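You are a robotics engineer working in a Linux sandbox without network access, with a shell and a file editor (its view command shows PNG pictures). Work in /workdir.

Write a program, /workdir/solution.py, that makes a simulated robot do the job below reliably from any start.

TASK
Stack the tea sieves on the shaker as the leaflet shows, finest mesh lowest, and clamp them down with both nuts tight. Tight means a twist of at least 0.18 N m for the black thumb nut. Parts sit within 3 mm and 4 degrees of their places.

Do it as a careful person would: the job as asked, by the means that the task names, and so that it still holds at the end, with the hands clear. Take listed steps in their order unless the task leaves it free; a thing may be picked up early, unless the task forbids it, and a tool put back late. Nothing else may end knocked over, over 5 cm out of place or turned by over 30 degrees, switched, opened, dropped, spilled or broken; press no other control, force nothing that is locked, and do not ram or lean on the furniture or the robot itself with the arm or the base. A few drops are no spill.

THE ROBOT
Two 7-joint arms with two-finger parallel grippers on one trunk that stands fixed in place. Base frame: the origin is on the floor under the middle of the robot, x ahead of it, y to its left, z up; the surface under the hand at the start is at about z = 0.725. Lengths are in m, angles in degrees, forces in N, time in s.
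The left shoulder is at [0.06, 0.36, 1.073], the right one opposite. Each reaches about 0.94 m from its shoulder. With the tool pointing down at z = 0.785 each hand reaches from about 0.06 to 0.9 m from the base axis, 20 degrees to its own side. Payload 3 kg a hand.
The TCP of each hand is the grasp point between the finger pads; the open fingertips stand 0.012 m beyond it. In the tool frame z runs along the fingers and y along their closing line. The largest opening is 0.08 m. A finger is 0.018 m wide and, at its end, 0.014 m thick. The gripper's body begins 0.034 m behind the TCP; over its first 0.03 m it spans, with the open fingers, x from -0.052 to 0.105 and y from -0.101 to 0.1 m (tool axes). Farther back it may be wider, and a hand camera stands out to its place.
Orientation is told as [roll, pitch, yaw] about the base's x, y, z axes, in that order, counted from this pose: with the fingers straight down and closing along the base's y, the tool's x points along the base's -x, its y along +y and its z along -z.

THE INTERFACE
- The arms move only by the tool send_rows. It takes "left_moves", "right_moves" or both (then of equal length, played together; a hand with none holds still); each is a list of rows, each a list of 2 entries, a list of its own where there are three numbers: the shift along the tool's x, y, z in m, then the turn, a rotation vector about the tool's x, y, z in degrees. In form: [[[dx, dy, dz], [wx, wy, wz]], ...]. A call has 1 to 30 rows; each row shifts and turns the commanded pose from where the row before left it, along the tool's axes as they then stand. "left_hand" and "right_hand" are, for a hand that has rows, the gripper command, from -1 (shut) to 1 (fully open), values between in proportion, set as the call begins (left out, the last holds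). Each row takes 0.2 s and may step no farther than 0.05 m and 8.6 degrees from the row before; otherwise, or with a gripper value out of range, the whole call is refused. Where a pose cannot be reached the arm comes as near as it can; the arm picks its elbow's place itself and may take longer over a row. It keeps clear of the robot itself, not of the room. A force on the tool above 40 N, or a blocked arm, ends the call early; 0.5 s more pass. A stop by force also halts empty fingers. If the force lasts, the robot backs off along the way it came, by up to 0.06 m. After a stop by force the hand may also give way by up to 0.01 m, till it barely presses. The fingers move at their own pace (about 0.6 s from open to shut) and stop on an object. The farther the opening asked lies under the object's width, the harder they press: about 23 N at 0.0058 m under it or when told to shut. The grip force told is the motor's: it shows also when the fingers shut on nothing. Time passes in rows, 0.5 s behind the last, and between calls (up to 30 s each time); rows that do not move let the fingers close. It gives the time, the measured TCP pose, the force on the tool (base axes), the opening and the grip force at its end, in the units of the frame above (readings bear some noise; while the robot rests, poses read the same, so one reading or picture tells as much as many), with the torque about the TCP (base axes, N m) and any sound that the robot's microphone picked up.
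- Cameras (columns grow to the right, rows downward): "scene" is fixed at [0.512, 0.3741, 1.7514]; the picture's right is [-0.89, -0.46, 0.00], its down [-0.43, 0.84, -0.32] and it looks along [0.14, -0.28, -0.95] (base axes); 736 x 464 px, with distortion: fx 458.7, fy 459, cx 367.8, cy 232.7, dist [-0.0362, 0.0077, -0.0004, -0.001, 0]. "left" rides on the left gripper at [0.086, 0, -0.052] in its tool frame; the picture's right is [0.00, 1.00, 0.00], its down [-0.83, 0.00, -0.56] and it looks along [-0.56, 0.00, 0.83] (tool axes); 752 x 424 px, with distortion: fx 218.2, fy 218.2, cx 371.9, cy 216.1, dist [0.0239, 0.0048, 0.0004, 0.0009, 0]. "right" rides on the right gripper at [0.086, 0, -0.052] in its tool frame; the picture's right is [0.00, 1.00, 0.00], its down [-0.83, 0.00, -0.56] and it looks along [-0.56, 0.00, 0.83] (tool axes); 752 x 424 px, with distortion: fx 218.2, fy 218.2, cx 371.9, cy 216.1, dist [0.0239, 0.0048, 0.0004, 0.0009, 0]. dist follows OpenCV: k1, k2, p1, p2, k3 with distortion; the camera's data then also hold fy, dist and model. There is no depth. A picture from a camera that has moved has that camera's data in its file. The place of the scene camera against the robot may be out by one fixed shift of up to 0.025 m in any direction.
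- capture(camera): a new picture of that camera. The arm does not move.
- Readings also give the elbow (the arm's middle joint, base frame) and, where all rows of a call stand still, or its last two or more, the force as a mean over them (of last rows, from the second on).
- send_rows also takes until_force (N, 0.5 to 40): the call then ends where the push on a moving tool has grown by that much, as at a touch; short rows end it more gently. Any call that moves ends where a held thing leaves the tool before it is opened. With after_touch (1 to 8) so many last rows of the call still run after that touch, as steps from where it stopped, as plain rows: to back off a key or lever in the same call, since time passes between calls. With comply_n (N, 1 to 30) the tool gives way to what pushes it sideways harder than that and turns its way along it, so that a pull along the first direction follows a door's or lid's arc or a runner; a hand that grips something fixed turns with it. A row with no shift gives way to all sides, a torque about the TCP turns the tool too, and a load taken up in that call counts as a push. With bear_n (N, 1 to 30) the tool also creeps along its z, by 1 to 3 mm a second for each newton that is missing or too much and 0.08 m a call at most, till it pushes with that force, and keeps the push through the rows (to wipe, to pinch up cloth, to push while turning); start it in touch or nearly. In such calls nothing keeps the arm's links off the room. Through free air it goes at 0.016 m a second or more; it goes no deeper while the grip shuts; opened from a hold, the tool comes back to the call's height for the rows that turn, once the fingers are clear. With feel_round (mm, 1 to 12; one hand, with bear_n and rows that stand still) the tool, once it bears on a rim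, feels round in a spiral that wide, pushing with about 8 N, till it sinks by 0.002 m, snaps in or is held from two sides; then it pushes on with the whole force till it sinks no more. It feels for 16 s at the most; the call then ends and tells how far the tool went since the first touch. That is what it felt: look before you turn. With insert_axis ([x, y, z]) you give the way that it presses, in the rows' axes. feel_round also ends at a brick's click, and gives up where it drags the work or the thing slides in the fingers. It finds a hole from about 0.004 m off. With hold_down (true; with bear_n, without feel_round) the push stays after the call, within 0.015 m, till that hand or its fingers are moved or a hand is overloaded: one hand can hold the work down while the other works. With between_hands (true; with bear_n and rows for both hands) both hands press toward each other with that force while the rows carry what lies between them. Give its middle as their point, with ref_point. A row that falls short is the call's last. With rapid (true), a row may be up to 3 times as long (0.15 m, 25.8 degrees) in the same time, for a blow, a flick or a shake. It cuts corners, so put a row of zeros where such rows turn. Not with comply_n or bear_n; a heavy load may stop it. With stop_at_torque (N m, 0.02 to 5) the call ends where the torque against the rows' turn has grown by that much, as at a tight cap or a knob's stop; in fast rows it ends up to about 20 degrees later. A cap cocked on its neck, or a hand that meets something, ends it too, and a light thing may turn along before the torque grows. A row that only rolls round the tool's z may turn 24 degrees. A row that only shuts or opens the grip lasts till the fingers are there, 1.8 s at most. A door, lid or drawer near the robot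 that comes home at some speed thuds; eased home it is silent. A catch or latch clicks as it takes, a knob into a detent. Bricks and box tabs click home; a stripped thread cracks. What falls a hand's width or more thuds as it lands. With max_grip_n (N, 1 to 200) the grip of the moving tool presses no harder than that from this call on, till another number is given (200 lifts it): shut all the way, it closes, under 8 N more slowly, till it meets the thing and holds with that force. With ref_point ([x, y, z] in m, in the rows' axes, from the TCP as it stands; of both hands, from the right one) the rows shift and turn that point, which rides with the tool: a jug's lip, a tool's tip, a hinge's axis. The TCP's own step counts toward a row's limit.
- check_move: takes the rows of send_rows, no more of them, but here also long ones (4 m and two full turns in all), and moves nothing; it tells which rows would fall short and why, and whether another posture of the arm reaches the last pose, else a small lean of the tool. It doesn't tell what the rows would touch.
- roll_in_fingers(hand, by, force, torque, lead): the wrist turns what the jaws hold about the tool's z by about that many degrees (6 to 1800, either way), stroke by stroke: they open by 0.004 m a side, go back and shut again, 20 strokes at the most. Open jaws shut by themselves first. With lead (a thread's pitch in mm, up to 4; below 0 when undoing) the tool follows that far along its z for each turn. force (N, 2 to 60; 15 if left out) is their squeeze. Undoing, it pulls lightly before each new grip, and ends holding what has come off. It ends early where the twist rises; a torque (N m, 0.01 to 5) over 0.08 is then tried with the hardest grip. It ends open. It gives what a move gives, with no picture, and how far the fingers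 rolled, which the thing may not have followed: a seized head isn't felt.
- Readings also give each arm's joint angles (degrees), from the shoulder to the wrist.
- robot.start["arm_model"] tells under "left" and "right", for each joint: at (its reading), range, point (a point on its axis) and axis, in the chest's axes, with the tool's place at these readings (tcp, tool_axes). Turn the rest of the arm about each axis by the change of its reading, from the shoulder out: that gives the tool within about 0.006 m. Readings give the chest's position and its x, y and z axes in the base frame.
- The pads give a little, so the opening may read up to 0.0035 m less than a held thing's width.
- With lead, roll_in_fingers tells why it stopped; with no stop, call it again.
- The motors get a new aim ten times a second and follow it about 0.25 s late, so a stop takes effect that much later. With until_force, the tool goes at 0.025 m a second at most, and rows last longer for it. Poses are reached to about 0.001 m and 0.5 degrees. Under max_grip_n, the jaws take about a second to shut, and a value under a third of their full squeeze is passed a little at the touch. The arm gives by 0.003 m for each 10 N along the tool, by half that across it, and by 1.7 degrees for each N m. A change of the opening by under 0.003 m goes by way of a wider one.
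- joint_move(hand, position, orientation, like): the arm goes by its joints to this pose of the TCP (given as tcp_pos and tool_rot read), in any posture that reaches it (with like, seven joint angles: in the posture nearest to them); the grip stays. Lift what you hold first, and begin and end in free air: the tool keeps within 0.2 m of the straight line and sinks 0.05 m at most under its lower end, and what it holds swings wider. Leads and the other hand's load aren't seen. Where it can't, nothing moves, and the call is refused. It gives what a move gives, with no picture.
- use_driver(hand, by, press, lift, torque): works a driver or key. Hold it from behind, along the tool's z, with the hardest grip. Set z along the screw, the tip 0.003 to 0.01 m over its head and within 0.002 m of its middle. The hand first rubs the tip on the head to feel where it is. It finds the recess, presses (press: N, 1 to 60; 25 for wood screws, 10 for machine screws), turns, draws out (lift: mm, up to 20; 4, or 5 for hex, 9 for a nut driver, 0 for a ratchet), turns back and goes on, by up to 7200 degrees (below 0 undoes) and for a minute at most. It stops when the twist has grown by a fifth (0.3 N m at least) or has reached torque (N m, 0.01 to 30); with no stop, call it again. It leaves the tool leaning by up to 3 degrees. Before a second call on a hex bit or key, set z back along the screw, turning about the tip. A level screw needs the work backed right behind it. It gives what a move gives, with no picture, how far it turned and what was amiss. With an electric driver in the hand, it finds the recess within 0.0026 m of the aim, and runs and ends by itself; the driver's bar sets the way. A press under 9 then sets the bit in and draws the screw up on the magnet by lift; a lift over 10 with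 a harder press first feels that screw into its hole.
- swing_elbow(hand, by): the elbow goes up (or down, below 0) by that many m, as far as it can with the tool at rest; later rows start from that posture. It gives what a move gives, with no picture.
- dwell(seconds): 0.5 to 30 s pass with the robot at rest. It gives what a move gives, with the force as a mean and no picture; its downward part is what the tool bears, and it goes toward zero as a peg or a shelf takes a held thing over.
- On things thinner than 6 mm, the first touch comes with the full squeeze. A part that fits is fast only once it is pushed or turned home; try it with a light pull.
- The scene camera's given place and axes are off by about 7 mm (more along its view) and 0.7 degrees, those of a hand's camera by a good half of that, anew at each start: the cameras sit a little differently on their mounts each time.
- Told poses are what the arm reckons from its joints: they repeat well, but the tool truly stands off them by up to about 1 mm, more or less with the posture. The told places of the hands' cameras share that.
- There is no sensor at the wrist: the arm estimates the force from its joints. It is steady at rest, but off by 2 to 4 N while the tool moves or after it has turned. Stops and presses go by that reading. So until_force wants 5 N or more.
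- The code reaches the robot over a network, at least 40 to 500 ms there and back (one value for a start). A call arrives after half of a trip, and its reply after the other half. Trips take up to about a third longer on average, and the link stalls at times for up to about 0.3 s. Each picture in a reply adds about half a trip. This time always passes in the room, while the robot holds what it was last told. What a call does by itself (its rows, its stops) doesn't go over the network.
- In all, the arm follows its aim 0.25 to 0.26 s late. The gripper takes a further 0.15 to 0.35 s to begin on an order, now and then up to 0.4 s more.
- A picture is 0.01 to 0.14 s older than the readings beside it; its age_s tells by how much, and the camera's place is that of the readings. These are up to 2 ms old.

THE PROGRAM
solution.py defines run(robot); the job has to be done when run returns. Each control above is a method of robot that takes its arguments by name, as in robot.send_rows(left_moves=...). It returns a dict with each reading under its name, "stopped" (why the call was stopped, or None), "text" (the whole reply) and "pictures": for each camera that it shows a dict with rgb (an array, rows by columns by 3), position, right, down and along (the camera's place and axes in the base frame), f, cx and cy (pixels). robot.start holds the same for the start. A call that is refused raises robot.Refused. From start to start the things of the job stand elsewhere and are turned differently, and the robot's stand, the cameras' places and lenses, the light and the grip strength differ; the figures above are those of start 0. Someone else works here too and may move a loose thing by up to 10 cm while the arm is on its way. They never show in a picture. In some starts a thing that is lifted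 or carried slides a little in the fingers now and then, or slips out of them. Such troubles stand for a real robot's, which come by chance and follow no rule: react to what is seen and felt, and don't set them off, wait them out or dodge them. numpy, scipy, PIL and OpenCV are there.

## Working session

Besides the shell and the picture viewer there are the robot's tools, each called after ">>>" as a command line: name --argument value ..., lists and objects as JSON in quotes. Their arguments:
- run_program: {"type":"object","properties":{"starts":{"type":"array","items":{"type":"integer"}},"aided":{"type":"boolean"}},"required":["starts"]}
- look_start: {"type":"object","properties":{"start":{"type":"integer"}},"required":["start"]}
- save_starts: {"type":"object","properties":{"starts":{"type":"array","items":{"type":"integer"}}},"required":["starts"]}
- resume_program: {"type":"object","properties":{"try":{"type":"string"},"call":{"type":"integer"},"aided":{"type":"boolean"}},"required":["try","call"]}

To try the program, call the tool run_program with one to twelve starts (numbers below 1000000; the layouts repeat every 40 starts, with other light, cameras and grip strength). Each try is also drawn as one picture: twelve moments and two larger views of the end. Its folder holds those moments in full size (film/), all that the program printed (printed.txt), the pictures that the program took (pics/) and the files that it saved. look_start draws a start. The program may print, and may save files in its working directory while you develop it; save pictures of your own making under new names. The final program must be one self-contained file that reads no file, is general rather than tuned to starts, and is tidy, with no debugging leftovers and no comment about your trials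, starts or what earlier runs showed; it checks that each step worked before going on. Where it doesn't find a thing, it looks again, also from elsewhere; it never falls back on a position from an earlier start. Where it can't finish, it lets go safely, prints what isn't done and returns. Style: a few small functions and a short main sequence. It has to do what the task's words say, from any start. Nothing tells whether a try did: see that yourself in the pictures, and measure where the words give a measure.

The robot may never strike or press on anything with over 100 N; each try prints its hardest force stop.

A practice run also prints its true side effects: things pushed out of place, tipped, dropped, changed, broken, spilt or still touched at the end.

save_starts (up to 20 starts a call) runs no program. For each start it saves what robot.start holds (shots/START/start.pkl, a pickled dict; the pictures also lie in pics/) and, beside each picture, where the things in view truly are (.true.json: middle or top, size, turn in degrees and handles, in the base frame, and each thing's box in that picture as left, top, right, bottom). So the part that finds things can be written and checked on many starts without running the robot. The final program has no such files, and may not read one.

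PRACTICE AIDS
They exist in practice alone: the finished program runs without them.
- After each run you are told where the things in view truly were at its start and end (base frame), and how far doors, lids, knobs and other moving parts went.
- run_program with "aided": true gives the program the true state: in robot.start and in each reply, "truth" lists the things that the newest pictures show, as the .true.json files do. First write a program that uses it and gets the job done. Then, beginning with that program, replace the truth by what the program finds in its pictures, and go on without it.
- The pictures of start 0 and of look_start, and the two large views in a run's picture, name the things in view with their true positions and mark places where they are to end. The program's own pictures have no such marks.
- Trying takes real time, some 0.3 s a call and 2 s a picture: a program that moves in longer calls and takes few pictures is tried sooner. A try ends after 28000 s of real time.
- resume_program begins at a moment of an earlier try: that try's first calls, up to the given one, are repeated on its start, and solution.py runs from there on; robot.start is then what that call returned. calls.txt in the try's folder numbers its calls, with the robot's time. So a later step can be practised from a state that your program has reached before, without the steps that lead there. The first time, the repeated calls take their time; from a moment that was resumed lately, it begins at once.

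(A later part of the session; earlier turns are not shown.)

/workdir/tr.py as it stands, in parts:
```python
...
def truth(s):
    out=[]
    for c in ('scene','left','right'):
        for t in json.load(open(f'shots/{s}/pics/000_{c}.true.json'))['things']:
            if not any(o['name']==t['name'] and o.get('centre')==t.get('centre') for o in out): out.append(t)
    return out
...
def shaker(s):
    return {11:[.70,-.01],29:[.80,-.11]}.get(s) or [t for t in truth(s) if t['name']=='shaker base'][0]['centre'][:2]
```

```bash
cd /workdir && cat src/e_view.py src/f_see.py
```

```text
# ---------------------------------------------------------------- pictures, and fitting shapes to their edges

def sample(image, pixels):
    return cv2.remap(image, pixels.astype(np.float32), None, cv2.INTER_LINEAR)


def slopes_of(image, blur):
    """The change of each colour along the columns and along the rows."""
    image = cv2.GaussianBlur(image, (0, 0), blur)
    return [cv2.Sobel(image, cv2.CV_32F, dx, 1 - dx, ksize=1, scale=0.5) for dx in (1, 0)]


def hidden(solids, eye, points):
    """Which points a solid hides from the eye."""
    out = np.zeros(len(points), bool)
    for at, half in solids:
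        local, size = inverse(at), half - 0.0007
        start = apply(local, eye[None])[0]
        way = apply(local, points) - start + 1e-9
        if len(half) == 3:
            middle, spread = -start / way, size / np.abs(way)
        else:
            square = (way[:, :2] ** 2).sum(1)
            nearest = -way[:, :2] @ start[:2] / square
            chord = np.sqrt(np.maximum(nearest ** 2 - (start[:2] @ start[:2] - size[0] ** 2) / square, 0))
            middle, spread = np.c_[nearest, -start[2] / way[:, 2]], np.c_[chord, size[1] / np.abs(way[:, 2])]
        out |= np.maximum((middle - spread).max(1), 0) < np.minimum((middle + spread).min(1), 1)
    return out


def outline(shape, eye, spacing):
    """Points on a shape's edges as seen from the eye, and the edges' directions there."""
    points, ways, lines = [], [], list(shape.lines)
    for *centre, radius, side in shape.circles:
        turns = spun(np.linspace(0, 360, int(2 * np.pi * radius / spacing) + 10, endpoint=False))
        rim = centre + radius * turns[:, :3, 0]
        keep = side * dot(turns[:, :3, 0], eye - rim)[:, 0] >= 0
        points.append(rim[keep])
        ways.append(turns[keep, :3, 1])
    for x, y, foot, top, radius in shape.walls:
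        off = eye[:2] - (x, y)
        for sign in (1, -1) * bool(np.hypot(*off) > radius):
            angle = np.arctan2(off[1], off[0]) + sign * np.arccos(radius / np.hypot(*off))
            lines.append([(x + radius * np.cos(angle), y + radius * np.sin(angle), z) for z in (foot, top)])
    for a, b in np.array(lines):
        count = int(np.linalg.norm(b - a) / spacing) + 1
        points.append(a + np.outer((np.arange(count) + 0.5) / count, b - a))
        ways.append(np.tile(unit(b - a), (count, 1)))
    return np.vstack(points), np.vstack(ways)


class View:
    """A picture from a hand's camera, taken at rest."""

    def __init__(self, arm):
        arm.rest()
        self.arm, self.tool, self.opening = arm, arm.pose, arm.opening
        self.picture = arm.robot.capture(camera=arm.side)["pictures"][arm.side]
        self.told = np.eye(4)
        self.told[:3] = np.transpose([self.picture[key] for key in ("right", "down", "along", "position")])
        self.image = np.sqrt(np.float32(self.picture["rgb"] / np.percentile(self.picture["rgb"], 90) + 0.05))
        self.slopes = slopes_of(self.image, 0.7)

    @property
    def camera(self):
        return self.told @ self.arm.camera_fix

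    def pixels(self, points, camera):
        """Where the points show in the picture; the camera's pose is given in the points' frame."""
        seen, lens = apply(inverse(camera), points), self.picture
        x, y = np.moveaxis(np.clip(seen[..., :2] / np.maximum(seen[..., 2:], 1e-4), -3, 3), -1, 0)
        k1, k2, p1, p2, k3 = lens.get("dist", np.zeros(5))
        r2 = x * x + y * y
        gain = 1 + r2 * (k1 + r2 * (k2 + r2 * k3))
        return np.stack([lens["f"] * (x * gain + 2 * p1 * x * y + p2 * (r2 + 2 * x * x)) + lens["cx"] - 0.5,
                         lens.get("fy", lens["f"]) * (y * gain + 2 * p2 * x * y + p1 * (r2 + 2 * y * y)) + lens["cy"] - 0.5], -1)

    def shows(self, points, solids=()):
        """Which points lie in the picture, clear of the hand and the solids."""
        pixels = self.pixels(points, self.camera)
        hand = [(self.tool @ pose((0, 0, -0.06)), np.array([0.022, 0.11, 0.027]))]
        for sign in (1, -1):
            finger = self.tool @ pose((0, sign * self.opening / 2, 0))
            hand += [(finger @ pose((0, sign * 0.0075, 0)), np.array([0.011, 0.0085, 0.014])),
                     (finger @ pose((0, sign * 0.018, -0.02), (sign * 25, 0, 0)), np.array([0.013, 0.011, 0.024]))]
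        inside = ((pixels > 3) & (pixels < np.array(self.image.shape[1::-1]) - 4)).all(1)
        return inside & ~hidden([*hand, *solids], self.camera[:3, 3], points)

    def edges_across(self, pixels, normals, offsets):
        """The strength, up to 1, of the edges that cross each normal at these offsets."""
        spots = pixels[:, None] + offsets[:, None] * normals[:, None]
        along = normals[:, None, ::-1] * (1, -1)
        gx, gy = (sum(sample(slope, spots + k * along) for k in (-1.5, 0, 1.5)) / 3 for slope in self.slopes)
        nx, ny = normals.T[:, :, None, None]
        across, aslant = np.linalg.norm(gx * nx + gy * ny, axis=2), np.linalg.norm(gx * ny - gy * nx, axis=2)
        peaks = (across == maximum_filter(across, (1, 7))) * np.maximum(across - 1.5 * aslant - 0.004, 0)
        return peaks / (peaks + 0.015)


def measure(views, shapes, solids, placing, params, spread):
    """For the visible edge points: how far each moves across its edge for each parameter's spread, and the edges round it."""
    rates, profiles = [], []
    for view in views:
        cameras = np.array([placing(view, p) for p in np.vstack([params, params + 0.01 * np.diag(spread)])])
        at = view.camera @ inverse(cameras[0])
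        points, ways = [], []
        for offset, shape in shapes:
            eye = apply(inverse(offset), cameras[:1, :3, 3])[0]
            rim, way = outline(shape, eye, np.linalg.norm(eye) / 50)
            points.append(apply(offset, rim))
            ways.append(way @ offset[:3, :3].T)
        points, ways = np.vstack(points), np.vstack(ways)
        keep = view.shows(apply(at, points), solids(at))
        if keep.any():
            pixels = view.pixels(points[keep], cameras)
            normals = unit(view.pixels(points[keep] + 1e-4 * ways[keep], cameras[0]) - pixels[0])[:, ::-1] * (1, -1)
            rates.append(100 * ((pixels[1:] - pixels[0]) * normals).sum(-1).T)
            profiles.append(view.edges_across(pixels[0], normals, OFFSETS))
    return (np.vstack(rates), np.vstack(profiles)) if rates else (np.zeros((0, len(spread))), np.zeros((0, len(OFFSETS))))


OFFSETS = np.arange(-40, 40.1, 1 / 3)


def widest_fit(rates, profiles, start, blur):
    """The step, in spreads, that brings the most edge points onto edges; found by evolution."""
    support = cv2.dilate(profiles, np.ones((1, 3)))
    support = np.minimum(cv2.GaussianBlur(support, (0, 1), 3 * blur) * 2.5 * blur, 1)
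    rows = np.arange(len(rates))[:, None]

    def merit(steps):
        columns = np.clip(np.rint(3 * rates @ steps.T).astype(int) + len(OFFSETS) // 2, 0, len(OFFSETS) - 1)
        return support[rows, columns].mean(0) - 0.008 * ((steps + start) ** 2).sum(1)

    random = np.random.default_rng(0)
    steps = random.normal(size=(200, len(start))) * np.linspace(0, 1.3, 200)[:, None]
    merits = merit(steps)
    for _ in range(45):
        lead, a, b = steps[random.choice(np.argsort(merits)[-50:], 200)], random.permutation(steps), random.permutation(steps)
        trials = lead + random.uniform(0.1, 0.8, (200, 1)) * (a - b)
        gains = np.maximum(merit(trials) - merits, 0)
        steps, merits = np.where(gains[:, None] > 0, trials, steps), merits + gains
    return steps[merits.argmax()]


def nearest_fit(rates, profiles, start):
    """The step, in spreads, that lays the edge points on the edges next to them, and the share that find one."""
    step, near = np.zeros(len(start)), np.abs(OFFSETS) < 8
    for blur in np.geomspace(1.6, 0.6, 10):
        weights = profiles[:, near] * np.exp(-0.5 * ((OFFSETS[near] - (rates @ step)[:, None]) / blur) ** 2)
        found = weights.sum(1)
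        pull = (rates.T * np.minimum(found, 1)) * min(1, 60 / len(rates)) / 0.5 ** 2
        step = np.linalg.solve(pull @ rates + np.eye(len(step)), pull @ (weights @ OFFSETS[near] / (found + 1e-9)) - start)
    close = np.exp(-0.5 * (OFFSETS[near] - (rates @ step)[:, None]) ** 2)
    return step, (profiles[:, near] * close).max(1).sum() / (len(rates) + 5)


def fit(views, shapes, solids, placing, spread, fewest=12):
    """Parameters, each about as large as its spread, that lay the shapes on the pictures' edges; and how well they do.

    placing(view, parameters) is the camera's pose in the shapes' frame; solids(pose of that frame) may hide edges.
    """
    spread, scaled, support = np.array(spread, float), np.zeros(len(spread)), 0
    for blur in (2.0, 1.2, None, None):
        rates, profiles = measure(views, shapes, solids, placing, scaled * spread, spread)
        if len(rates) < fewest:
            return scaled * spread, 0
        step, support = (widest_fit(rates, profiles, scaled, blur), 0) if blur else nearest_fit(rates, profiles, scaled)
        scaled += step
    return scaled * spread, support


# ---------------------------------------------------------------- finding things

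GRID = 0.002
BORNE_OUT = 0.3
BY_SUPPORT = itemgetter(0)


def nudged(at, params, pivot=0.0):
    """The pose shifted along its own axes, and turned about a point this far up its z."""
    return at @ pose(pivot * UP + params[:3], params[3:6]) @ pose(-pivot * UP)


def slid(at, params):
    """The pose shifted and turned in the level."""
    return pose(at[:3, 3] + (params[0], params[1], 0), params[2] * UP) @ pose(-at[:3, 3]) @ at


def plan_of(view, points):
    """The picture laid out on a level grid of points: its edges' doubled directions, and where it tells anything."""
    flat = points.reshape(-1, 3)
    gx, gy = slopes_of(sample(view.image, view.pixels(points, view.camera)), 0.8)
    seen = view.shows(flat) & (unit(view.camera[:3, 3] - flat)[:, 2] > 0.5)
    seen = cv2.erode(seen.reshape(points.shape[:2]).astype(np.float32), np.ones((3, 3)))
    xx, yy, xy = (gx * gx).sum(2), (gy * gy).sum(2), (gx * gy).sum(2)
    return np.dstack([xx - yy, 2 * xy, xx + yy + 0.03 ** 2]) * (seen / (xx + yy + 0.03 ** 2))[..., None]


def candidates(views, shape, foot, level, corner, size, turns, count):
    """The likeliest places of a shape that stands at this height, by those of its edges that lie at this level."""
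    x, y = np.meshgrid(*(np.arange(low, low + extent, GRID) for low, extent in zip(corner, size)))
    plan = sum(plan_of(view, np.dstack([x, y, np.full(x.shape, foot + level)])) for view in views)
    plan = cv2.GaussianBlur(plan[..., :2] / (plan[..., 2:] + 0.3), (0, 0), 1.0)
    points, ways = outline(shape, 5 * UP, GRID)
    keep, scores = (np.abs(points[:, 2] - level) < 0.006) & (ways[:, 2] == 0), []
    for turn in spun(turns):
        columns, rows = np.rint(apply(turn, points[keep])[:, :2] / GRID).astype(int).T + 65
        dx, dy = apply(turn, ways[keep])[:, :2].T
        kernel = np.zeros((131, 131, 2), np.float32)
        np.add.at(kernel, (rows, columns), np.c_[dy * dy - dx * dx, -2 * dx * dy])
        scores.append(sum(cv2.filter2D(plan[..., i].copy(), -1, kernel[..., i], borderType=cv2.BORDER_CONSTANT) for i in (0, 1)))
    best, which = np.max(scores, 0), np.argmax(scores, 0)
    peaks = np.argwhere(best == maximum_filter(best, 15))
    peaks = peaks[np.argsort(-best[tuple(peaks.T)])[:count]]
    return [pose((x[i, j], y[i, j], foot), UP * turns[which[i, j]]) for i, j in peaks]


def find_shaker(views):
    """The bare shaker's pose, from the picture that shows it best, or None."""
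    def fitted(view, guess):
        params, support = fit([view], [(np.eye(4), SHAKER_SHAPE)], shaker_solids,
                              lambda view, p: inverse(slid(guess, p)) @ view.camera, (0.008, 0.008, 4))
        return support, slid(guess, params)

    fits = [fitted(view, guess) for view in views
            for guess in candidates([view], SHAKER_SHAPE, BASE_Z, 0.002, (0.2, -0.6), (0.9, 1.3), np.arange(-40, 41, 8), 2)]
    support, at = max(fits, key=BY_SUPPORT)
    return at if support > BORNE_OUT else None


def calibrate(cell, arm, views):
    """Finds how the arm's camera sits on its mount, and the shaker's place, from pictures of the bare shaker."""
    for _ in range(2):
        params, support = fit(views, [(np.eye(4), SHAKER_SHAPE)], shaker_solids,
                              lambda view, p: inverse(slid(cell.shaker, p[6:])) @ view.camera @ pose(p[:3], p[3:6]),
                              (0.005, 0.005, 0.009, 0.5, 0.5, 0.5, 0.008, 0.008, 1.5))
        arm.camera_fix, cell.shaker = arm.camera_fix @ pose(params[:3], params[3:6]), slid(cell.shaker, params[6:])
    return support


def track_shaker(cell, part, view):
    """Sets the shaker's place right by a near picture, if that shows enough of what the part is to go into."""
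    under = [other for other in cell.parts if other.seated] if part.kind in (SIEVE, LID) else []
    shapes = [(np.eye(4), SHAKER_SHAPE)] + [(other.place, other.kind.shape) for other in under]
    params, support = fit([view], shapes, lambda at: cell.things(shaker=at),
                          lambda view, p: inverse(nudged(cell.shaker, p, part.seat[2, 3])) @ view.camera,
                          (0.0012, 0.0012, 0.001, 0.2, 0.2, 0.25), fewest=70)
    if support > 0.45:
        cell.shaker = nudged(cell.shaker, params * (1, 1, 0, 0, 0, 1))
    return support


def find_leaflet(cell, views):
    """The leaflet leans on its stand behind the shaker; where it can't be made out, it is taken to be as near as can be."""
    def stand(offset):
        return pose((*(cell.shaker[:2, 3] + offset), 0.857)) @ spun(35, (0, 1, 0))

    def fitted(guess):
        params, support = fit(views, [(np.eye(4), LEAFLET_SHAPE)], lambda at: shaker_solids(cell.shaker),
                              lambda view, p: inverse(slid(guess, p)) @ view.camera, (0.025, 0.04, 9))
        return support, slid(guess, params)

    support, at = max((fitted(stand((0.265, aside))) for aside in (-0.06, 0.02, 0.1)), key=BY_SUPPORT)
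    return at if support > 0.25 else stand((0.22, 0.02))


def fit_part(cell, part, guess, views, shift, turn):
    """How well the pictures bear out the part within about this shift and turn of the guess, and its pose."""
    kind, others = part.kind, cell.things(part)
    pivot, spread = kind.solids[0][0], (shift, shift, 0.7 * shift, turn if kind.is_round else turn / 4, turn, 0.1 if kind.is_round else 3)
    params, support = fit(views, [(np.eye(4), kind.shape)], lambda at: others + solids_of(kind, at),
                          lambda view, p: inverse(nudged(guess, p, pivot)) @ view.camera, spread)
    return support, nudged(guess, params, pivot)


def spot(cell, part, guess, views):
    """The part's pose from near pictures, or None if it does not lie about as guessed; a poor fit is tried from other tilts."""
    best, sway = fit_part(cell, part, guess, views, 0.004, 5), 28 if part.kind is NUT else 6
    for turn in [(0, sway), (0, -sway)] + [(sway, 0), (-sway, 0)] * part.kind.is_round + [(180, 0)] * (part.kind is NUT):
        if best[0] < 0.62:
            support, at = fit_part(cell, part, nudged(guess, (0, 0, 0, *turn, 0), part.kind.solids[0][0]), views, 0.004, 0.6 * sway)
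            best = max(best, (support - 0.03, at), key=BY_SUPPORT)
    spot.last = best[0]
    return best[1] if best[0] > 0.36 else None


def best_views(cell, views, point):
    """The pictures that show the point from nearest and steepest."""
    seeing = [view for view in views if view.shows(point[None], cell.things())[0]]
    return sorted(seeing, key=lambda view: np.sum((view.camera[:3, 3] - point) ** 2) / (view.camera[2, 3] - point[2]))[:4]


def colour_of(kind, at, views):
    """The name of the colour that a part of this kind shows at this pose."""
    points = apply(at, spun(np.arange(0, 360, 6))[:, :3, :3] @ kind.patch)
    colours = np.vstack([sample(view.image ** 2 - 0.05, view.pixels(points, view.camera)[None])[0, view.shows(points)] for view in views])
    hue, saturation, value = cv2.cvtColor(np.median(colours, 0)[None, None], cv2.COLOR_RGB2HSV)[0, 0] if len(colours) else (0, 0, 1)
    colour_of.last = (hue, saturation, value)
    if kind in (LID, NUT) and value < 0.48:
        return "black"
    return min(HUES, key=lambda name: abs((HUES[name] - hue + 180) % 360 - 180)) if saturation > 0.3 else "steel"


def sightings(cell, part, views, ledges):
    """The pose and colour of all that the pictures show in the part's shape, on the table or on these ledges of the shaker."""
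    kind, middle, found = part.kind, cell.shaker[:2, 3], []
    level, turns = kind.shape.circles[0][2], [0] if kind.is_round else np.arange(0, 180, 5)
    guesses = candidates(views, kind.shape, BOARD_Z - 0.002, level, middle - (0.34, 0.6), (0.66, 1.28), turns, 8)
    for ledge in ledges:
        guesses += candidates(views, kind.shape, ledge, level, middle - (0.14, 0.17), (0.28, 0.34), turns, 3)
    for guess in guesses:
        seeing = best_views(cell, views, guess[:3, 3] + level * UP)
        support, at = fit_part(cell, part, guess, seeing, 0.005, 15 if kind is NUT else 7)
        if support > BORNE_OUT:
            found.append((support, at, colour_of(kind, at, seeing)))
    return [entry[1:] for entry in sorted(found, key=BY_SUPPORT, reverse=True)]


def find_parts(cell, views, ledges=()):
    """Finds those of the lost parts that the pictures show."""
    for kind in (LID, SIEVE, BAR, NUT):
        wanted = [part for part in cell.parts if part.lost and part.kind is kind]
        for at, colour in sightings(cell, wanted[0], views, ledges) if wanted else ():
            part = next((part for part in wanted if part.lost and part.colour == colour), None)
            if part and distance(cell.things(), at[:3, 3] + kind.solids[0][0] * at[:3, 2]) > -0.002:
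                part.pose, part.lost = at, False
```

```bash
cd /workdir && cat sim.py show.py data.py; diff src_v1/c_arm.py src/c_arm.py; diff src_v1/d_plan.py src/d_plan.py | head -80; ls runs; nproc; free -g
```

```text
from main import *
from tr import truth,shaker
import pickle,time,sys
class Fake:
    def __init__(s,st): s.start=st
def underside(kind):
    a=np.arange(0,2*np.pi,.1); c=np.c_[np.cos(a),np.sin(a)]
    if kind is BAR: return np.array([(x,y,0) for x in np.linspace(-.092,.092,93) for y in np.linspace(-.014,.014,15)])
    rings={id(SIEVE):[(.048,0),(.053,.008)],id(LID):[(.048,0),(.053,.008)],id(NUT):[(.008,0),(.004,0),(.0155,.004),(.012,.004)]}[id(kind)]
    return np.vstack([np.c_[c*r,0*a+z] for r,z in rings])
def true_pose(kind,t,sh):
    h=t['size'][2]; tilt=t['tilt'] if t['tilt']<90 else 180-t['tilt']
    P=pose(t['centre'])
    if tilt>=1:
        q=np.array(t['centre'][:2])-sh-BOARD_CENTRE; o=np.abs(q)-BOARD_HALF; d=np.zeros(3)
        if kind is BAR: d[0]=np.sign(q[0])
        else: k=np.argmax(o); d[k]=np.sign(q[k])
        P=P@pose(turn=np.cross(UP,d)*tilt)
    return P@spun(t['yaw'])@pose((0,0,-h/2))
NAMES={'pan':'sieve pan','lid':'sieve lid','left nut':'black thumb nut','right nut':'black thumb nut'}
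def make(s):
    st=pickle.load(open(f'shots/{s}/start.pkl','rb')); r=Fake(st); c=Cell(r,[Arm(r,'left'),Arm(r,'right')])
    sh=np.array(shaker(s)); c.shaker=pose((*sh,BASE_Z)); c.room=room_round(c.shaker); T=truth(s)
    L=[t for t in T if t['name']=='sieve leaflet']
    c.leaflet=pose(L[0]['centre'],(0,0,L[0]['yaw']+90))@spun(35,(0,1,0)) if L else pose((sh[0]+.25,sh[1]+(0 if s!=24 else .01),.858))@spun(35,(0,1,0))
    for p in c.parts:
        t=[t for t in T if t['name']==NAMES.get(p.name,p.name)][0]; T.remove(t); p.pose=moved(true_pose(p.kind,t,sh),-.001*UP); p.lost=False
    return c
def desc(pl): return '%s c%.1f t%.0f/%.0f g%.1f'%(pl.arm.side[0],pl.cost,180-tilt_of(pl.pick),180-tilt_of(pl.place),1e3*gaps(c.solids(p)[2:],pl.pick,finger_balls(p.kind.opening)))
def direct(c,p): return first_routed(c,p,plans_to_seat(c,p,p.pose))
if __name__=='__main__':
  for s in [int(a) for a in sys.argv[1:]] or range(40):
    c=make(s); t0=time.time(); out=[]
    if s==26: c.leaflet[0,3]=c.shaker[0,3]+.277
    for p in c.parts[:5:-1]:
        if tilt_of(p.pose)>6 or not plans_to_seat(c,p,p.pose):
            pl=relay_plan(c,p); out.append('%s RELAY '%p.name[:3]+(desc(pl) if pl else 'FAIL %s tilt %d yaw %d'%((p.pose[:2,3]-c.shaker[:2,3]).round(3),tilt_of(p.pose),turn_of(p.pose)[2])))
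            if pl: p.pose=pl.goal
    for p in c.parts:
        pl=direct(c,p)
        if not pl:
            pl=relay_plan(c,p); out.append('%s RELAY '%p.name+(desc(pl) if pl else 'FAIL'))
            if pl: p.pose=pl.goal; pl=direct(c,p)
        if not pl or pl.cost>2.5: out.append(p.name[:3]+' '+(desc(pl) if pl else 'FAIL'))
        p.pose=c.shaker@p.seat
    for p in c.parts[7:]: stroke_plan(c,p)
    print(s,shaker(s),'%.0fs'%(time.time()-t0),' | '.join(out),flush=True)
import pickle,sys,cv2,glob
from mont import mont
run=sys.argv[1]; ims=[]
for n in sys.argv[4:]:
    d=pickle.load(open(glob.glob(f'runs/{run}*/v{int(n):03d}.pkl')[0],'rb')); im=d['picture']['rgb'][:,:,::-1].copy()
    cv2.putText(im,f"{n} {d['side']} {d['now']} {'/'.join(d['where'])}",(5,415),0,.6,(0,255,255),2); ims.append(im)
mont(ims,'v/a.png',int(sys.argv[2]),float(sys.argv[3]))
import pickle,glob,cv2,numpy as np,main,time
from main import *
from mont import mont
np.set_printoptions(precision=2,suppress=True,linewidth=200)
import dev
class FakeRobot:
    def __init__(s): s.start=pickle.load(open('/workdir/shots/0/start.pkl','rb'))
    def capture(s,camera): return {'pictures':{camera:s.pic}}
class Run:
    def __init__(s,name):
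        s.dir=glob.glob(f'/workdir/runs/{name}*')[0]; s.robot=FakeRobot(); s.cell=Cell(s.robot,[Arm(s.robot,'left'),Arm(s.robot,'right')])
        s.D=[pickle.load(open(f,'rb')) for f in sorted(glob.glob(s.dir+'/v*.pkl'))]; s.cache={}; s.name=name
        for a in s.cell.arms: a.rest=lambda:None
    def view(s,i):
        if i not in s.cache:
            d=s.D[i]; a=s.cell.arms[d['side']=='right']; s.robot.pic=d['picture']; a.opening=d['opening']
            v=View(a); v.tool=v.told@inverse(MOUNT); v.truth=d['truth']; v.d=d; v.no=i; s.cache[i]=v
        return s.cache[i]
    def state(s,i):
        d=s.D[i]; c=s.cell; c.shaker=d['shaker']; c.leaflet=d['leaflet']; c.room=room_round(s.true_shaker())
        for p in c.parts: p.pose,p.seated=d["parts"][p.name][:2]; p.lost=p.pose is None or d["parts"][p.name][2:3]==(True,); p.turned=(d["parts"][p.name]+(0,0))[3]
        a=c.arms[d['side']=='right']; a.load=s.part(d['load']); a.in_hand=d['in_hand']
    def part(s,name): return next((p for p in s.cell.parts if p.name==name),None)
    def survey(s): return [s.view(i) for i,d in enumerate(s.D) if d['where'][0]=='survey']
    def truth(s,name,views=None): return dev.things(views or s.survey(),name)
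    def true_shaker(s,views=None):
        t=s.truth('shaker base',views)[0]; return pose((*t['centre'][:2],BASE_Z))@spun((t['yaw']+180)%180-90)
def overlay(v,items,solids=(),k=3,pad=20,size=None,text=''):
    """items: (pose, shape)"""
    Q=[]
    for at,shape in items:
        eye=apply(inverse(at),v.camera[None,:3,3])[0]; P=apply(at,outline(shape,eye,np.linalg.norm(eye)/50)[0]); Q.append(v.pixels(P[v.shows(P,solids)],v.camera))
    al=np.vstack(Q); box=np.r_[al.min(0)-pad,al.max(0)+pad] if len(al) else np.array([0,0,752,424])
    x0,y0,x1,y1=np.clip(np.round(box),0,[750,422,752,424]).astype(int)
    if size: k=min(size[0]/(x1-x0),size[1]/(y1-y0))
    im=(255*(v.picture["rgb"][y0:y1,x0:x1,::-1]/255)**.7).astype(np.uint8); im=cv2.resize(im,None,fx=k,fy=k,interpolation=cv2.INTER_CUBIC)
    for j,q in enumerate(Q):
        for x,y in q: cv2.circle(im,(int(round((x-x0+.5)*k-.5)),int(round((y-y0+.5)*k-.5))),1,[(255,0,255),(0,255,255),(255,255,0),(0,0,255)][j%4],-1)
    cv2.putText(im,text,(3,14),0,.5,(0,0,0),3); cv2.putText(im,text,(3,14),0,.5,(255,255,255),1)
    return im
RUNS=['019_start1','020_start0','020_start5','020_start26','020_start29']
23,24c23,24
<     tips = [(x, opening / 2 + y, 0.008, 0.004) for x in (-0.005, 0.005) for y in (0.004, 0.010)]
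<     half = np.array(tips + [(0, opening / 2 + r - 0.002, z, r) for z, r in ((0, 0.009), (-0.012, 0.011), (-0.024, 0.013))])
---
>     back = ((0.004, 0.008), (0.010, 0.008), (0.013, 0), (0.016, -0.007), (0.019, -0.014), (0.022, -0.021), (0.022, -0.03))
>     half = np.array([(x, opening / 2 + y, z, 0.004) for x in (-0.005, 0.005) for y, z in back])
99c99
<             self.load.pose, self.load = self.pose @ self.in_hand, None
---
>             self.load.pose, self.load.lost, self.load = self.pose @ self.in_hand, True, None
8c8
< EASES = [(rise, roll) for rise in (0, 0.003, 0.0065) for roll in (0, -10, 10)]
---
> EASES = [(rise, roll) for rise in (0, 0.003) for roll in (0,)]
32,33c32,33
<     def solids(self, without=None, stacked=False, shaker=None):
<         """Everything to keep clear of, table and board first; with stacked, as it will be once the sieves and the lid are on."""
---
>     def things(self, without=None, stacked=False, shaker=None):
>         """The shaker, the leaflet and the parts as solids; with stacked, as they will be once the sieves and the lid are on."""
35c35
<         solids = self.room + shaker_solids(shaker) + [(self.leaflet, np.array([0.003, 0.21, 0.16]))] * (self.leaflet is not None)
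---
>         solids = shaker_solids(shaker) + [(self.leaflet, np.array([0.003, 0.21, 0.16]))] * (self.leaflet is not None)
37,39c37,38
<             at = shaker @ part.place if part.seated or stacked and part.kind in (SIEVE, LID) else part.pose
<             if part is not without and at is not None:
<                 solids += solids_of(part.kind, at)
---
>             if part is not without and not part.lost:
>                 solids += solids_of(part.kind, shaker @ part.place if part.seated or stacked and part.kind in (SIEVE, LID) else part.pose)
41a41,45
>     def solids(self, without=None, stacked=False):
>         """Everything to keep clear of; while a part is lost, that takes in a layer all over the table."""
>         layer = [(pose(TABLE_Z * UP), np.array([2, 2, 0.07]))] * any(part.lost for part in self.parts)
>         return self.room + layer + self.things(without, stacked)
> 
120c124
<     spots = spots[(extent < BOARD_HALF - 0.008).all((1, 2)) & (gaps(cell.solids(part)[2:], spots, balls) > 0.015)]
---
>     spots = spots[(extent < BOARD_HALF - 0.008).all((1, 2)) & (gaps(cell.room[2:] + cell.things(part), spots, balls) > 0.015)]
003_start1
004_start1
005_start1
006_start6
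007_start6
008_start6
009_start6
010_start6
011_start6
012_start6
013_start6
014_start6
015_start6
016_start6
017_start6
018_start6
019_start1
020_start0
020_start26
020_start29
020_start5
021_start0
021_start13
021_start2
021_start22
021_start3
021_start4
021_start5
021_start7
2
               total        used        free      shared  buff/cache   available
Mem:               3           0           3           0           0           3
Swap:              0           0           0
```

View /workdir/runs/021_start22/film.png

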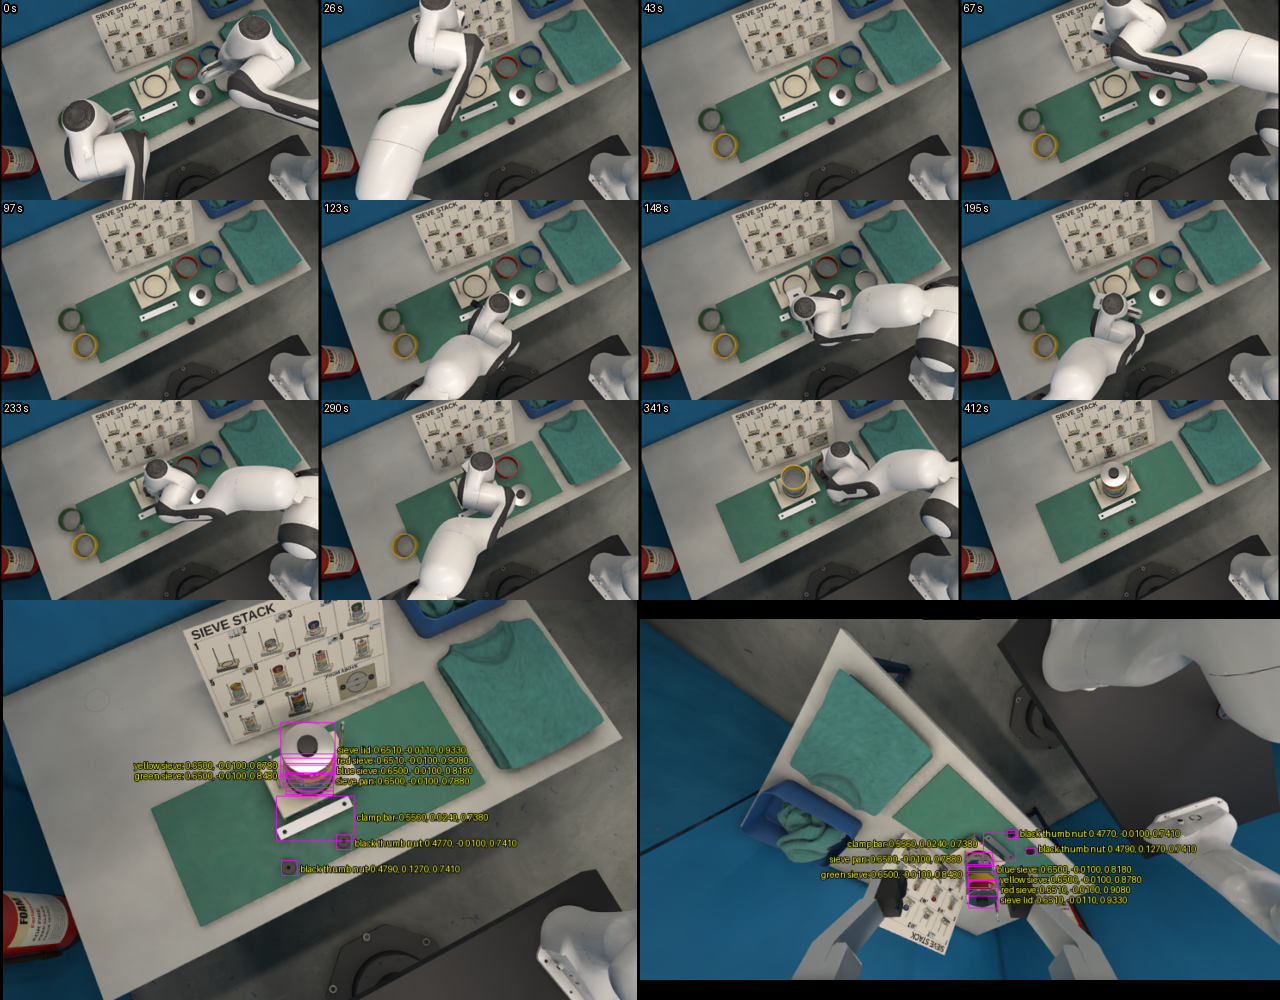

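```bash
cd /workdir && cat tr.py; cat runs/021_start22/printed.txt | cut -c1-220 | head -90; python3 -c "
from tr import *
import numpy as np
for s in range(40):
    sh=np.array(shaker(s)); T=truth(s)
    o=[]
    for t in T:
        if t['name'] in('clamp bar',): o.append('bar %s z%.3f yaw %d tilt %d'%((np.array(t['centre'][:2])-sh).round(3),t['centre'][2],t['yaw'],t['tilt']))
    for t in T:
        if t['name'] in('black thumb nut',): o.append('nut %s t%d'%((np.array(t['centre'][:2])-sh).round(3),t['tilt']))
    print(s,sh,' | '.join(o))
"
```

```text
import json,pickle,numpy as np
def truth(s):
    out=[]
    for c in ('scene','left','right'):
        for t in json.load(open(f'shots/{s}/pics/000_{c}.true.json'))['things']:
            if not any(o['name']==t['name'] and o.get('centre')==t.get('centre') for o in out): out.append(t)
    return out
if __name__=='__main__':
  names=set()
  for s in range(40):
    T=truth(s); names|={(t['name'],tuple(t.get('size',()))) for t in T}
    st=pickle.load(open(f'shots/{s}/start.pkl','rb'))
    def f(n):
        return ' '.join('%.2f,%.2f%s'%(t['centre'][0],t['centre'][1],('/t%d'%t['tilt'] if t.get('tilt') else '')) for t in T if t['name']==n)
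    sh=([t for t in T if t['name']=='shaker base']+[dict(centre=None,yaw=None)])[0]
    bar=[t for t in T if t['name']=='clamp bar']
    print(s,'SH',sh['centre'],sh['yaw'],'|P',f('sieve pan'),'|B',f('blue sieve'),'|G',f('green sieve'),'|Y',f('yellow sieve'),'|R',f('red sieve'),'|L',f('sieve lid'),'|bar',f('clamp bar'),bar[0]['yaw'] if bar else '','|N',f('black thumb nut'))
  for n in sorted(names): print(n)
def shaker(s):
    return {11:[.70,-.01],29:[.80,-.11]}.get(s) or [t for t in truth(s) if t['name']=='shaker base'][0]['centre'][:2]
[18 t27 r29]   elbow left [ 0.03   0.055 -0.014] -> [ 0.028  0.049 -0.011] [0.71 0.04 1.06]
[22 t31 r35]   elbow left [ 0.028  0.053 -0.011] -> [ 0.018  0.034 -0.005] [0.71 0.04 1.02]
[26 t36 r42] calibrate 0.76 n5 [ 0.6499 -0.0102] [-0.0013 -0.0002  0.0095] [-0.1936 -0.1628 -0.47  ] cpu 1.0
[28 t44 r48]   elbow right [-0.019 -0.124 -0.016] -> [-0.01  -0.036 -0.002] [ 0.34 -0.45  1.22]
[32 t51 r55]   elbow right [ 0.042 -0.052 -0.011] -> [ 0.032 -0.041 -0.007] [0.6  0.04 1.02]
[36 t56 r60]   elbow right [ 0.036 -0.053 -0.008] -> [ 0.023 -0.033 -0.004] [ 0.6  -0.01  0.92]
[39 t63 r64]   elbow right [ 0.032 -0.06  -0.014] -> [ 0.022 -0.043 -0.007] [ 0.7  -0.06  1.06]
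[43 t67 r68]   elbow right [ 0.024 -0.046 -0.008] -> [ 0.011 -0.023 -0.002] [ 0.7  -0.06  1.02]
[46 t70 r74] calibrate 0.79 n5 [ 0.6483 -0.0088] [-0.0002 -0.0063 -0.004 ] [ 0.157   0.0307 -0.34  ] cpu 1.0
[46 t70 r88] find_parts 
      pan [ 0.525 -0.318  0.73 ] err [-0.9  1.2 -2.6] tilt 2.7/0
      blue sieve [ 0.672 -0.32   0.73 ] err [ 2.2 -0.6 -2. ] tilt 1.8/0
      green sieve [0.68  0.396 0.729] err [-3.2  0.2  0.4] tilt 6.4/5
      yellow sieve [0.544 0.379 0.729] err [-2.9 -0.5 -0.3] tilt 8.2/7
      red sieve [ 0.669 -0.189  0.733] err [-1.   1.   0.7] tilt 0.4/0
      lid [ 0.524 -0.185  0.731] err [-1.4  0.3 -0.6] tilt 0.4/0
      clamp bar [0.543 0.023 0.731] err [-0.2  0.1 -1.4] tilt 0.7/0
      left nut [ 0.435 -0.089  0.725] err [-1.3  1.3 -0.1] tilt 9.0/8
      right nut [0.476 0.128 0.732] err [-2.2  0.2 -0.6] tilt 5.8/0 cpu 9.4
[46 t70 r88] == lay_ready right nut
[51 t90 r101] spot right nut v10 ['lay_ready'] 0.60 err [-1.5  0.3  1.4] tilt 10.2/8 moved [ 0.  -0.9  1.5] cpu 0.2
[51 t90 r105] relay_plan right nut l c0.3 t10/0 goal [ 0.476 -0.01   0.732] cpu 2.8
[55 t104 r116] spot right nut v11 ['lay_ready', 'pick'] 0.68 err [0.7 0.1 0.8] tilt 9.4/8 moved [ 2.1 -0.4 -0.6] cpu 0.0
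[61 t111 r124] spot right nut v12 ['pick', 'check_load'] 0.57 err [-0.2 -0.4  0.5] tilt 8.7/8 moved [-0.2 -1.  -0.1] cpu 0.3
[61 t111 r124] pick right nut l c0.3 t10/0 goal [ 0.476 -0.01   0.732] opening 0.0312 cpu 0.4
[62 t113 r126]   elbow left [ 0.078  0.069 -0.021] -> [ 0.041  0.035 -0.006] [ 0.43 -0.09  0.78]
[65 t116 r130] spot right nut v13 ['put', 'check_load'] 0.63 err [-1.1 -0.7  0.9] tilt 0.1/1 moved [-0.9 -0.3 -0.2] cpu 0.0
[65 t116 r130] track_shaker 0.00 [ 0.6483 -0.0088] 0.07 cpu 0.0
[68 t121 r136] lower True off [ 0.0403 -1.1134  0.3543] F [-1.5 -0.7  0.2] cpu 0.0
[72 t124 r141] spot right nut v14 ['lay_ready', 'put'] 0.68 err [ 0.2 -0.7  0.9] tilt 1.6/0 moved [1.4 0.7 0.7] cpu 0.0
[72 t124 r141] track_shaker 0.00 [ 0.6483 -0.0088] 0.07 cpu 0.0
[72 t124 r141] == lay_ready left nut
[73 t126 r142]   elbow left [ 0.037  0.044 -0.006] -> [ 0.013  0.015 -0.001] [ 0.48 -0.01  0.79]
[76 t131 r147] spot left nut v15 ['lay_ready'] 0.62 err [-0.4 -1.4  1.4] tilt 0.5/0 moved [ 2.3 -2.1  2. ] cpu 0.0
[76 t131 r147] == lay_ready clamp bar
[79 t134 r152] spot clamp bar v16 ['lay_ready'] 0.72 err [-0.2 -1.5 -0.1] tilt 0.2/0 moved [-0.1 -1.6  1.3] cpu 0.1
[79 t134 r153] relay_plan clamp bar r c2.2 t10/0 goal [0.536 0.15  0.732] cpu 1.4
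[81 t142 r158]   elbow right [-0.019 -0.102 -0.01 ] -> [-0.017 -0.073 -0.006] [ 0.34 -0.45  1.22]
[84 t148 r164] spot clamp bar v17 ['lay_ready', 'pick'] 0.76 err [-1.2  1.1 -1.2] tilt 1.1/0 moved [-1.   2.6 -1.1] cpu 0.1
clamp bar: the fingers met something on the way down
[89 t159 r173]   elbow left [-0.016  0.167 -0.029] -> [-0.012  0.045 -0.002] [0.34 0.45 1.22]
[92 t165 r178] spot clamp bar v18 ['lay_ready'] 0.73 err [ 0.4 -1.  -0.6] tilt 0.3/0 moved [ 1.6 -2.2  0.7] cpu 0.1
[92 t165 r179] relay_plan clamp bar r c3.6 t23/20 goal [0.536 0.15  0.732] cpu 1.3
[94 t172 r184]   elbow right [-0.015 -0.065 -0.005] -> [-0.014 -0.065 -0.004] [ 0.34 -0.45  1.22]
[97 t178 r189] spot clamp bar v19 ['lay_ready', 'pick'] 0.79 err [-1.   0.9 -1.2] tilt 2.3/0 moved [-1.2  2.  -0.6] cpu 0.1
clamp bar: the fingers did not close on it
[106 t196 r211] spot clamp bar v20 ['lay_ready'] 0.74 err [ 0.1 -1.  -0.7] tilt 0.9/0 moved [14.  -0.9  0.5] cpu 0.1
[106 t196 r212] relay_plan clamp bar None cpu 1.1
[106 t196 r212] == seat pan
[108 t204 r217]   elbow right [-0.014 -0.067 -0.005] -> [-0.013 -0.067 -0.005] [ 0.34 -0.45  1.22]
[112 t210 r226] spot pan v21 ['pick'] 0.62 err [-1.   1.  -0.1] tilt 0.1/0 moved [-0.7 -0.8  2.5] cpu 0.3
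[118 t217 r237] spot pan v22 ['pick', 'check_load'] 0.60 err [-1.3  0.7  0.4] tilt 0.4/0 moved [-1.   1.1  0.2] cpu 0.2
[118 t217 r237] pick pan r c0.0 t3/0 goal [ 0.648 -0.009  0.768] opening 0.0039 cpu 0.6
[122 t225 r251] spot pan v23 ['put', 'check_load'] 0.69 err [-0.6  1.4 -0.6] tilt 0.3/0 moved [ 0.3  0.9 -0.3] cpu 0.0
[122 t225 r252] track_shaker 0.80 [ 0.6488 -0.0091] 0.07 cpu 0.1
[125 t229 r259] lower True off [0.533  0.662  0.0032] F [ 0.9 -1.8  1.6] cpu 0.0
[129 t233 r267] spot pan v24 ['put'] 0.77 err [-0.6  1.3 -0.4] tilt 0.3/0 moved [-0.1 -0.4 -0.3] cpu 0.0
[129 t233 r267] track_shaker 0.77 [ 0.6491 -0.009 ] 0.08 cpu 0.1
[129 t233 r267] == seat blue sieve
[134 t240 r275] spot blue sieve v25 ['pick'] 0.67 err [-0.9  1.1 -0.2] tilt 0.3/0 moved [-3.   1.2  1.8] cpu 0.0
[140 t248 r286] spot blue sieve v26 ['pick', 'check_load'] 0.71 err [-1.   1.   0.3] tilt 0.6/0 moved [ 0.1 -0.1 -0.1] cpu 0.0
[140 t248 r286] pick blue sieve r c-0.0 t2/0 goal [ 0.649 -0.009  0.798] opening 0.0043 cpu 0.2
[145 t255 r299] spot blue sieve v27 ['put', 'check_load'] 0.70 err [-0.6  0.8 -0.5] tilt 0.3/0 moved [-0.2  0.2 -0. ] cpu 0.0
[145 t255 r299] track_shaker 0.78 [ 0.6489 -0.0091] 0.04 cpu 0.1
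[147 t258 r304] lower True off [-0.0474 -0.0332  0.0898] F [ 0.3 -2.1  1. ] cpu 0.0
[151 t262 r310] spot blue sieve v28 ['put'] 0.78 err [-0.8  1.2 -0.6] tilt 0.2/0 moved [ 0.1  0.2 -0.8] cpu 0.0
[151 t262 r310] track_shaker 0.77 [ 0.649  -0.0092] 0.06 cpu 0.1
[151 t262 r310] == seat green sieve
[156 t274 r324] spot green sieve v29 ['pick'] 0.70 err [-0.  -1.6  0.4] tilt 5.4/5 moved [ 3.4 -1.4 -0.1] cpu 0.0
[162 t282 r333] spot green sieve v30 ['pick', 'check_load'] 0.76 err [ 0.4 -1.5  0.8] tilt 5.8/6 moved [-0.7 -0.4  0.4] cpu 0.0
[162 t282 r333] pick green sieve l c0.1 t6/0 goal [ 0.649 -0.009  0.828] opening 0.0031 cpu 0.2
[166 t288 r342] spot green sieve v31 ['put', 'check_load'] 0.70 err [ 0.2 -1.5  0.5] tilt 0.2/0 moved [ 0.6 -1.1 -0.1] cpu 0.0
[166 t288 r343] track_shaker 0.80 [ 0.6498 -0.0109] 0.30 cpu 0.1
[168 t292 r349] lower True off [ 0.8028 -0.1916  0.6207] F [ 0.4  0.8 -0.7] cpu 0.0
[172 t296 r356] spot green sieve v32 ['put'] 0.70 err [ 0.  -1.6  0.1] tilt 0.2/0 moved [-0.6  0.4 -0.3] cpu 0.0
[172 t296 r357] track_shaker 0.77 [ 0.6496 -0.0108] 0.32 cpu 0.1
[172 t296 r357] == seat yellow sieve
[176 t302 r364] spot yellow sieve v33 ['pick'] 0.71 err [ 0.  -1.4  0.5] tilt 6.7/7 moved [ 2.8 -0.4  0.7] cpu 0.0
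[182 t310 r376] spot yellow sieve v34 ['pick', 'check_load'] 0.71 err [ 0.4 -1.2  0.1] tilt 7.3/7 moved [-0.8 -2.4  0.2] cpu 0.0
[182 t310 r376] pick yellow sieve l c0.1 t8/0 goal [ 0.65  -0.011  0.858] opening 0.0047 cpu 0.2
[186 t316 r387] spot yellow sieve v35 ['put', 'check_load'] 0.74 err [-0.5 -1.5  0.5] tilt 0.1/0 moved [ 0.3 -0.9 -0.3] cpu 0.1
[186 t316 r388] track_shaker 0.74 [ 0.6498 -0.0107] 0.34 cpu 0.1
[188 t320 r392] lower True off [ 0.5832 -0.2623  0.5571] F [ 0.5 -0.6 -0.6] cpu 0.0
[192 t324 r398] spot yellow sieve v36 ['put'] 0.73 err [-1.  -1.6  0.2] tilt 0.3/0 moved [-0.3  0.5 -0.1] cpu 0.1
[192 t324 r399] track_shaker 0.75 [ 0.6497 -0.0107] 0.32 cpu 0.1
[192 t324 r399] == seat red sieve
[195 t331 r403]   elbow right [-0.014 -0.063 -0.004] -> [-0.014 -0.064 -0.005] [ 0.34 -0.45  1.22]
[198 t337 r408] spot red sieve v37 ['pick'] 0.68 err [-0.8  1.2 -0.4] tilt 0.2/0 moved [ 0.1  0.3 -1.1] cpu 0.1
[204 t345 r418] spot red sieve v38 ['pick', 'check_load'] 0.70 err [-0.5  1.3 -0.7] tilt 0.7/1 moved [-0.5  0.6 -0.3] cpu 0.1
[204 t345 r418] pick red sieve r c-0.0 t0/0 goal [ 0.65  -0.011  0.888] opening 0.0031 cpu 0.2
0 [0.8  0.04] bar [-0.164  0.048] z0.738 yaw -47 tilt 0 | nut [-0.18   0.421] t0 | nut [-0.214  0.247] t8
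1 [ 0.6  -0.06] bar [-0.205  0.027] z0.737 yaw 81 tilt 14 | nut [0.112 0.19 ] t9 | nut [-0.025  0.448] t0
2 [0.75 0.04] bar [-0.174  0.066] z0.738 yaw -54 tilt 0 | nut [0.037 0.135] t0 | nut [-0.123  0.212] t0
3 [0.65 0.09] bar [-0.135  0.   ] z0.738 yaw -90 tilt 0 | nut [-0.211  0.011] t31 | nut [-0.19   0.163] t0
4 [ 0.75 -0.06] bar [-0.224 -0.18 ] z0.730 yaw -89 tilt 0 | nut [0.071 0.186] t0 | nut [-0.045  0.142] t0
5 [0.6  0.24] bar [-0.179  0.018] z0.738 yaw 71 tilt 0 | nut [0.028 0.215] t0 | nut [0.107 0.038] t39
6 [0.6  0.04] bar [-0.221 -0.199] z0.730 yaw -88 tilt 0 | nut [-0.139  0.175] t0 | nut [0.072 0.172] t0
7 [ 0.7  -0.06] bar [-0.159  0.063] z0.738 yaw -126 tilt 0 | nut [-0.158 -0.06 ] t0 | nut [-0.101 -0.075] t0
8 [ 0.75 -0.06] bar [-0.181  0.062] z0.738 yaw -120 tilt 0 | nut [-0.21 -0.08] t10 | nut [0.058 0.177] t0
9 [0.75 0.09] bar [-0.168  0.033] z0.738 yaw 145 tilt 0 | nut [0.097 0.28 ] t0 | nut [-0.021  0.138] t0
10 [ 0.7  -0.06] bar [-0.169  0.154] z0.738 yaw 126 tilt 0 | nut [-0.213 -0.042] t9 | nut [-0.018  0.222] t0
11 [ 0.7  -0.01] bar [-0.181  0.006] z0.738 yaw -102 tilt 0 | nut [-0.21  0.15] t10 | nut [-0.089  0.15 ] t0
12 [ 0.5  -0.06] bar [-0.147  0.069] z0.738 yaw -75 tilt 0 | nut [0.111 0.289] t9 | nut [0.036 0.208] t0
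13 [ 0.7  -0.01] bar [-0.137  0.031] z0.738 yaw -111 tilt 0 | nut [0.031 0.186] t0 | nut [-0.199  0.168] t0
14 [ 0.8  -0.06] bar [-0.226  0.122] z0.730 yaw 89 tilt 0 | nut [-0.17  -0.088] t0 | nut [-0.211  0.252] t9
15 [ 0.75 -0.11] bar [-0.174 -0.009] z0.738 yaw 46 tilt 0 | nut [-0.112  0.236] t0 | nut [0.005 0.158] t0
16 [0.7  0.04] bar [-0.229 -0.014] z0.730 yaw 90 tilt 180 | nut [-0.096  0.225] t0 | nut [-0.182  0.136] t0
17 [ 0.5  -0.06] bar [-0.135  0.   ] z0.738 yaw -90 tilt 0 | nut [0.009 0.24 ] t0 | nut [0.111 0.131] t9
18 [0.7  0.04] bar [-0.048  0.155] z0.738 yaw -5 tilt 0 | nut [-0.233  0.278] t0 | nut [-0.221  0.199] t0
19 [ 0.65 -0.01] bar [-0.135  0.   ] z0.738 yaw -90 tilt 0 | nut [-0.185 -0.015] t0 | nut [-0.112  0.286] t0
20 [ 0.8  -0.06] bar [-0.087  0.179] z0.738 yaw 175 tilt 0 | nut [-0.222  0.194] t0 | nut [-0.236 -0.035] t0
21 [ 0.65 -0.01] bar [-0.207  0.086] z0.736 yaw 86 tilt 18 | nut [-0.155  0.228] t0 | nut [0.041 0.215] t0
22 [ 0.65 -0.01] bar [-0.107  0.033] z0.738 yaw -93 tilt 0 | nut [-0.215 -0.081] t8 | nut [-0.171  0.137] t0
23 [ 0.75 -0.11] bar [-0.135  0.   ] z0.738 yaw -90 tilt 0 | nut [-0.117  0.296] t0 | nut [-0.234  0.135] t0
24 [0.75 0.04] bar [-0.057  0.219] z0.738 yaw 162 tilt 0 | nut [0.179 0.277] t0 | nut [-0.189  0.008] t0
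25 [ 0.55 -0.01] bar [-0.183  0.011] z0.738 yaw -62 tilt 0 | nut [0.    0.457] t0 | nut [0.11  0.133] t10
26 [0.65 0.19] bar [-0.135  0.   ] z0.738 yaw -90 tilt 0 | nut [-0.234  0.028] t0 | nut [ 0.112 -0.051] t9
27 [ 0.7  -0.11] bar [-0.135  0.   ] z0.738 yaw -90 tilt 0 | nut [-0.208 -0.137] t38 | nut [-0.213  0.072] t9
28 [0.55 0.19] bar [-0.218  0.19 ] z0.735 yaw -81 tilt 10 | nut [-0.209 -0.03 ] t10 | nut [ 0.108 -0.017] t38
29 [ 0.8  -0.11] bar [-0.037  0.241] z0.738 yaw 7 tilt 0 | nut [0.056 0.16 ] t0 | nut [-0.036  0.153] t0
30 [0.55 0.19] bar [-0.135  0.   ] z0.738 yaw -90 tilt 0 | nut [-0.025  0.186] t0 | nut [ 0.11  -0.044] t10
31 [ 0.75 -0.01] bar [-0.147  0.013] z0.738 yaw -67 tilt 0 | nut [-0.209  0.157] t10 | nut [0.045 0.228] t0
32 [ 0.55 -0.01] bar [-0.211  0.104] z0.735 yaw -92 tilt 17 | nut [-0.146  0.001] t0 | nut [0.112 0.262] t9
33 [ 0.75 -0.11] bar [-0.128  0.125] z0.738 yaw 73 tilt 0 | nut [0.032 0.139] t0 | nut [-0.227 -0.001] t0
34 [0.75 0.04] bar [-0.217  0.126] z0.735 yaw -85 tilt 12 | nut [-0.133  0.12 ] t0 | nut [-0.083  0.178] t0
35 [ 0.65 -0.06] bar [-0.135  0.   ] z0.738 yaw -90 tilt 0 | nut [-0.198 -0.019] t0 | nut [-0.087  0.163] t0
36 [0.8  0.04] bar [-0.229 -0.017] z0.730 yaw 90 tilt 0 | nut [-0.158  0.207] t0 | nut [-0.112  0.023] t0
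37 [ 0.8  -0.01] bar [-0.182  0.023] z0.738 yaw -89 tilt 0 | nut [-0.171  0.153] t0 | nut [-0.08   0.194] t0
38 [ 0.55 -0.01] bar [-0.178  0.067] z0.738 yaw -97 tilt 0 | nut [-0.229  0.245] t0 | nut [-0.115  0.075] t0
39 [ 0.75 -0.01] bar [-0.128  0.086] z0.738 yaw 97 tilt 0 | nut [-0.195  0.195] t0 | nut [-0.039  0.211] t0
```

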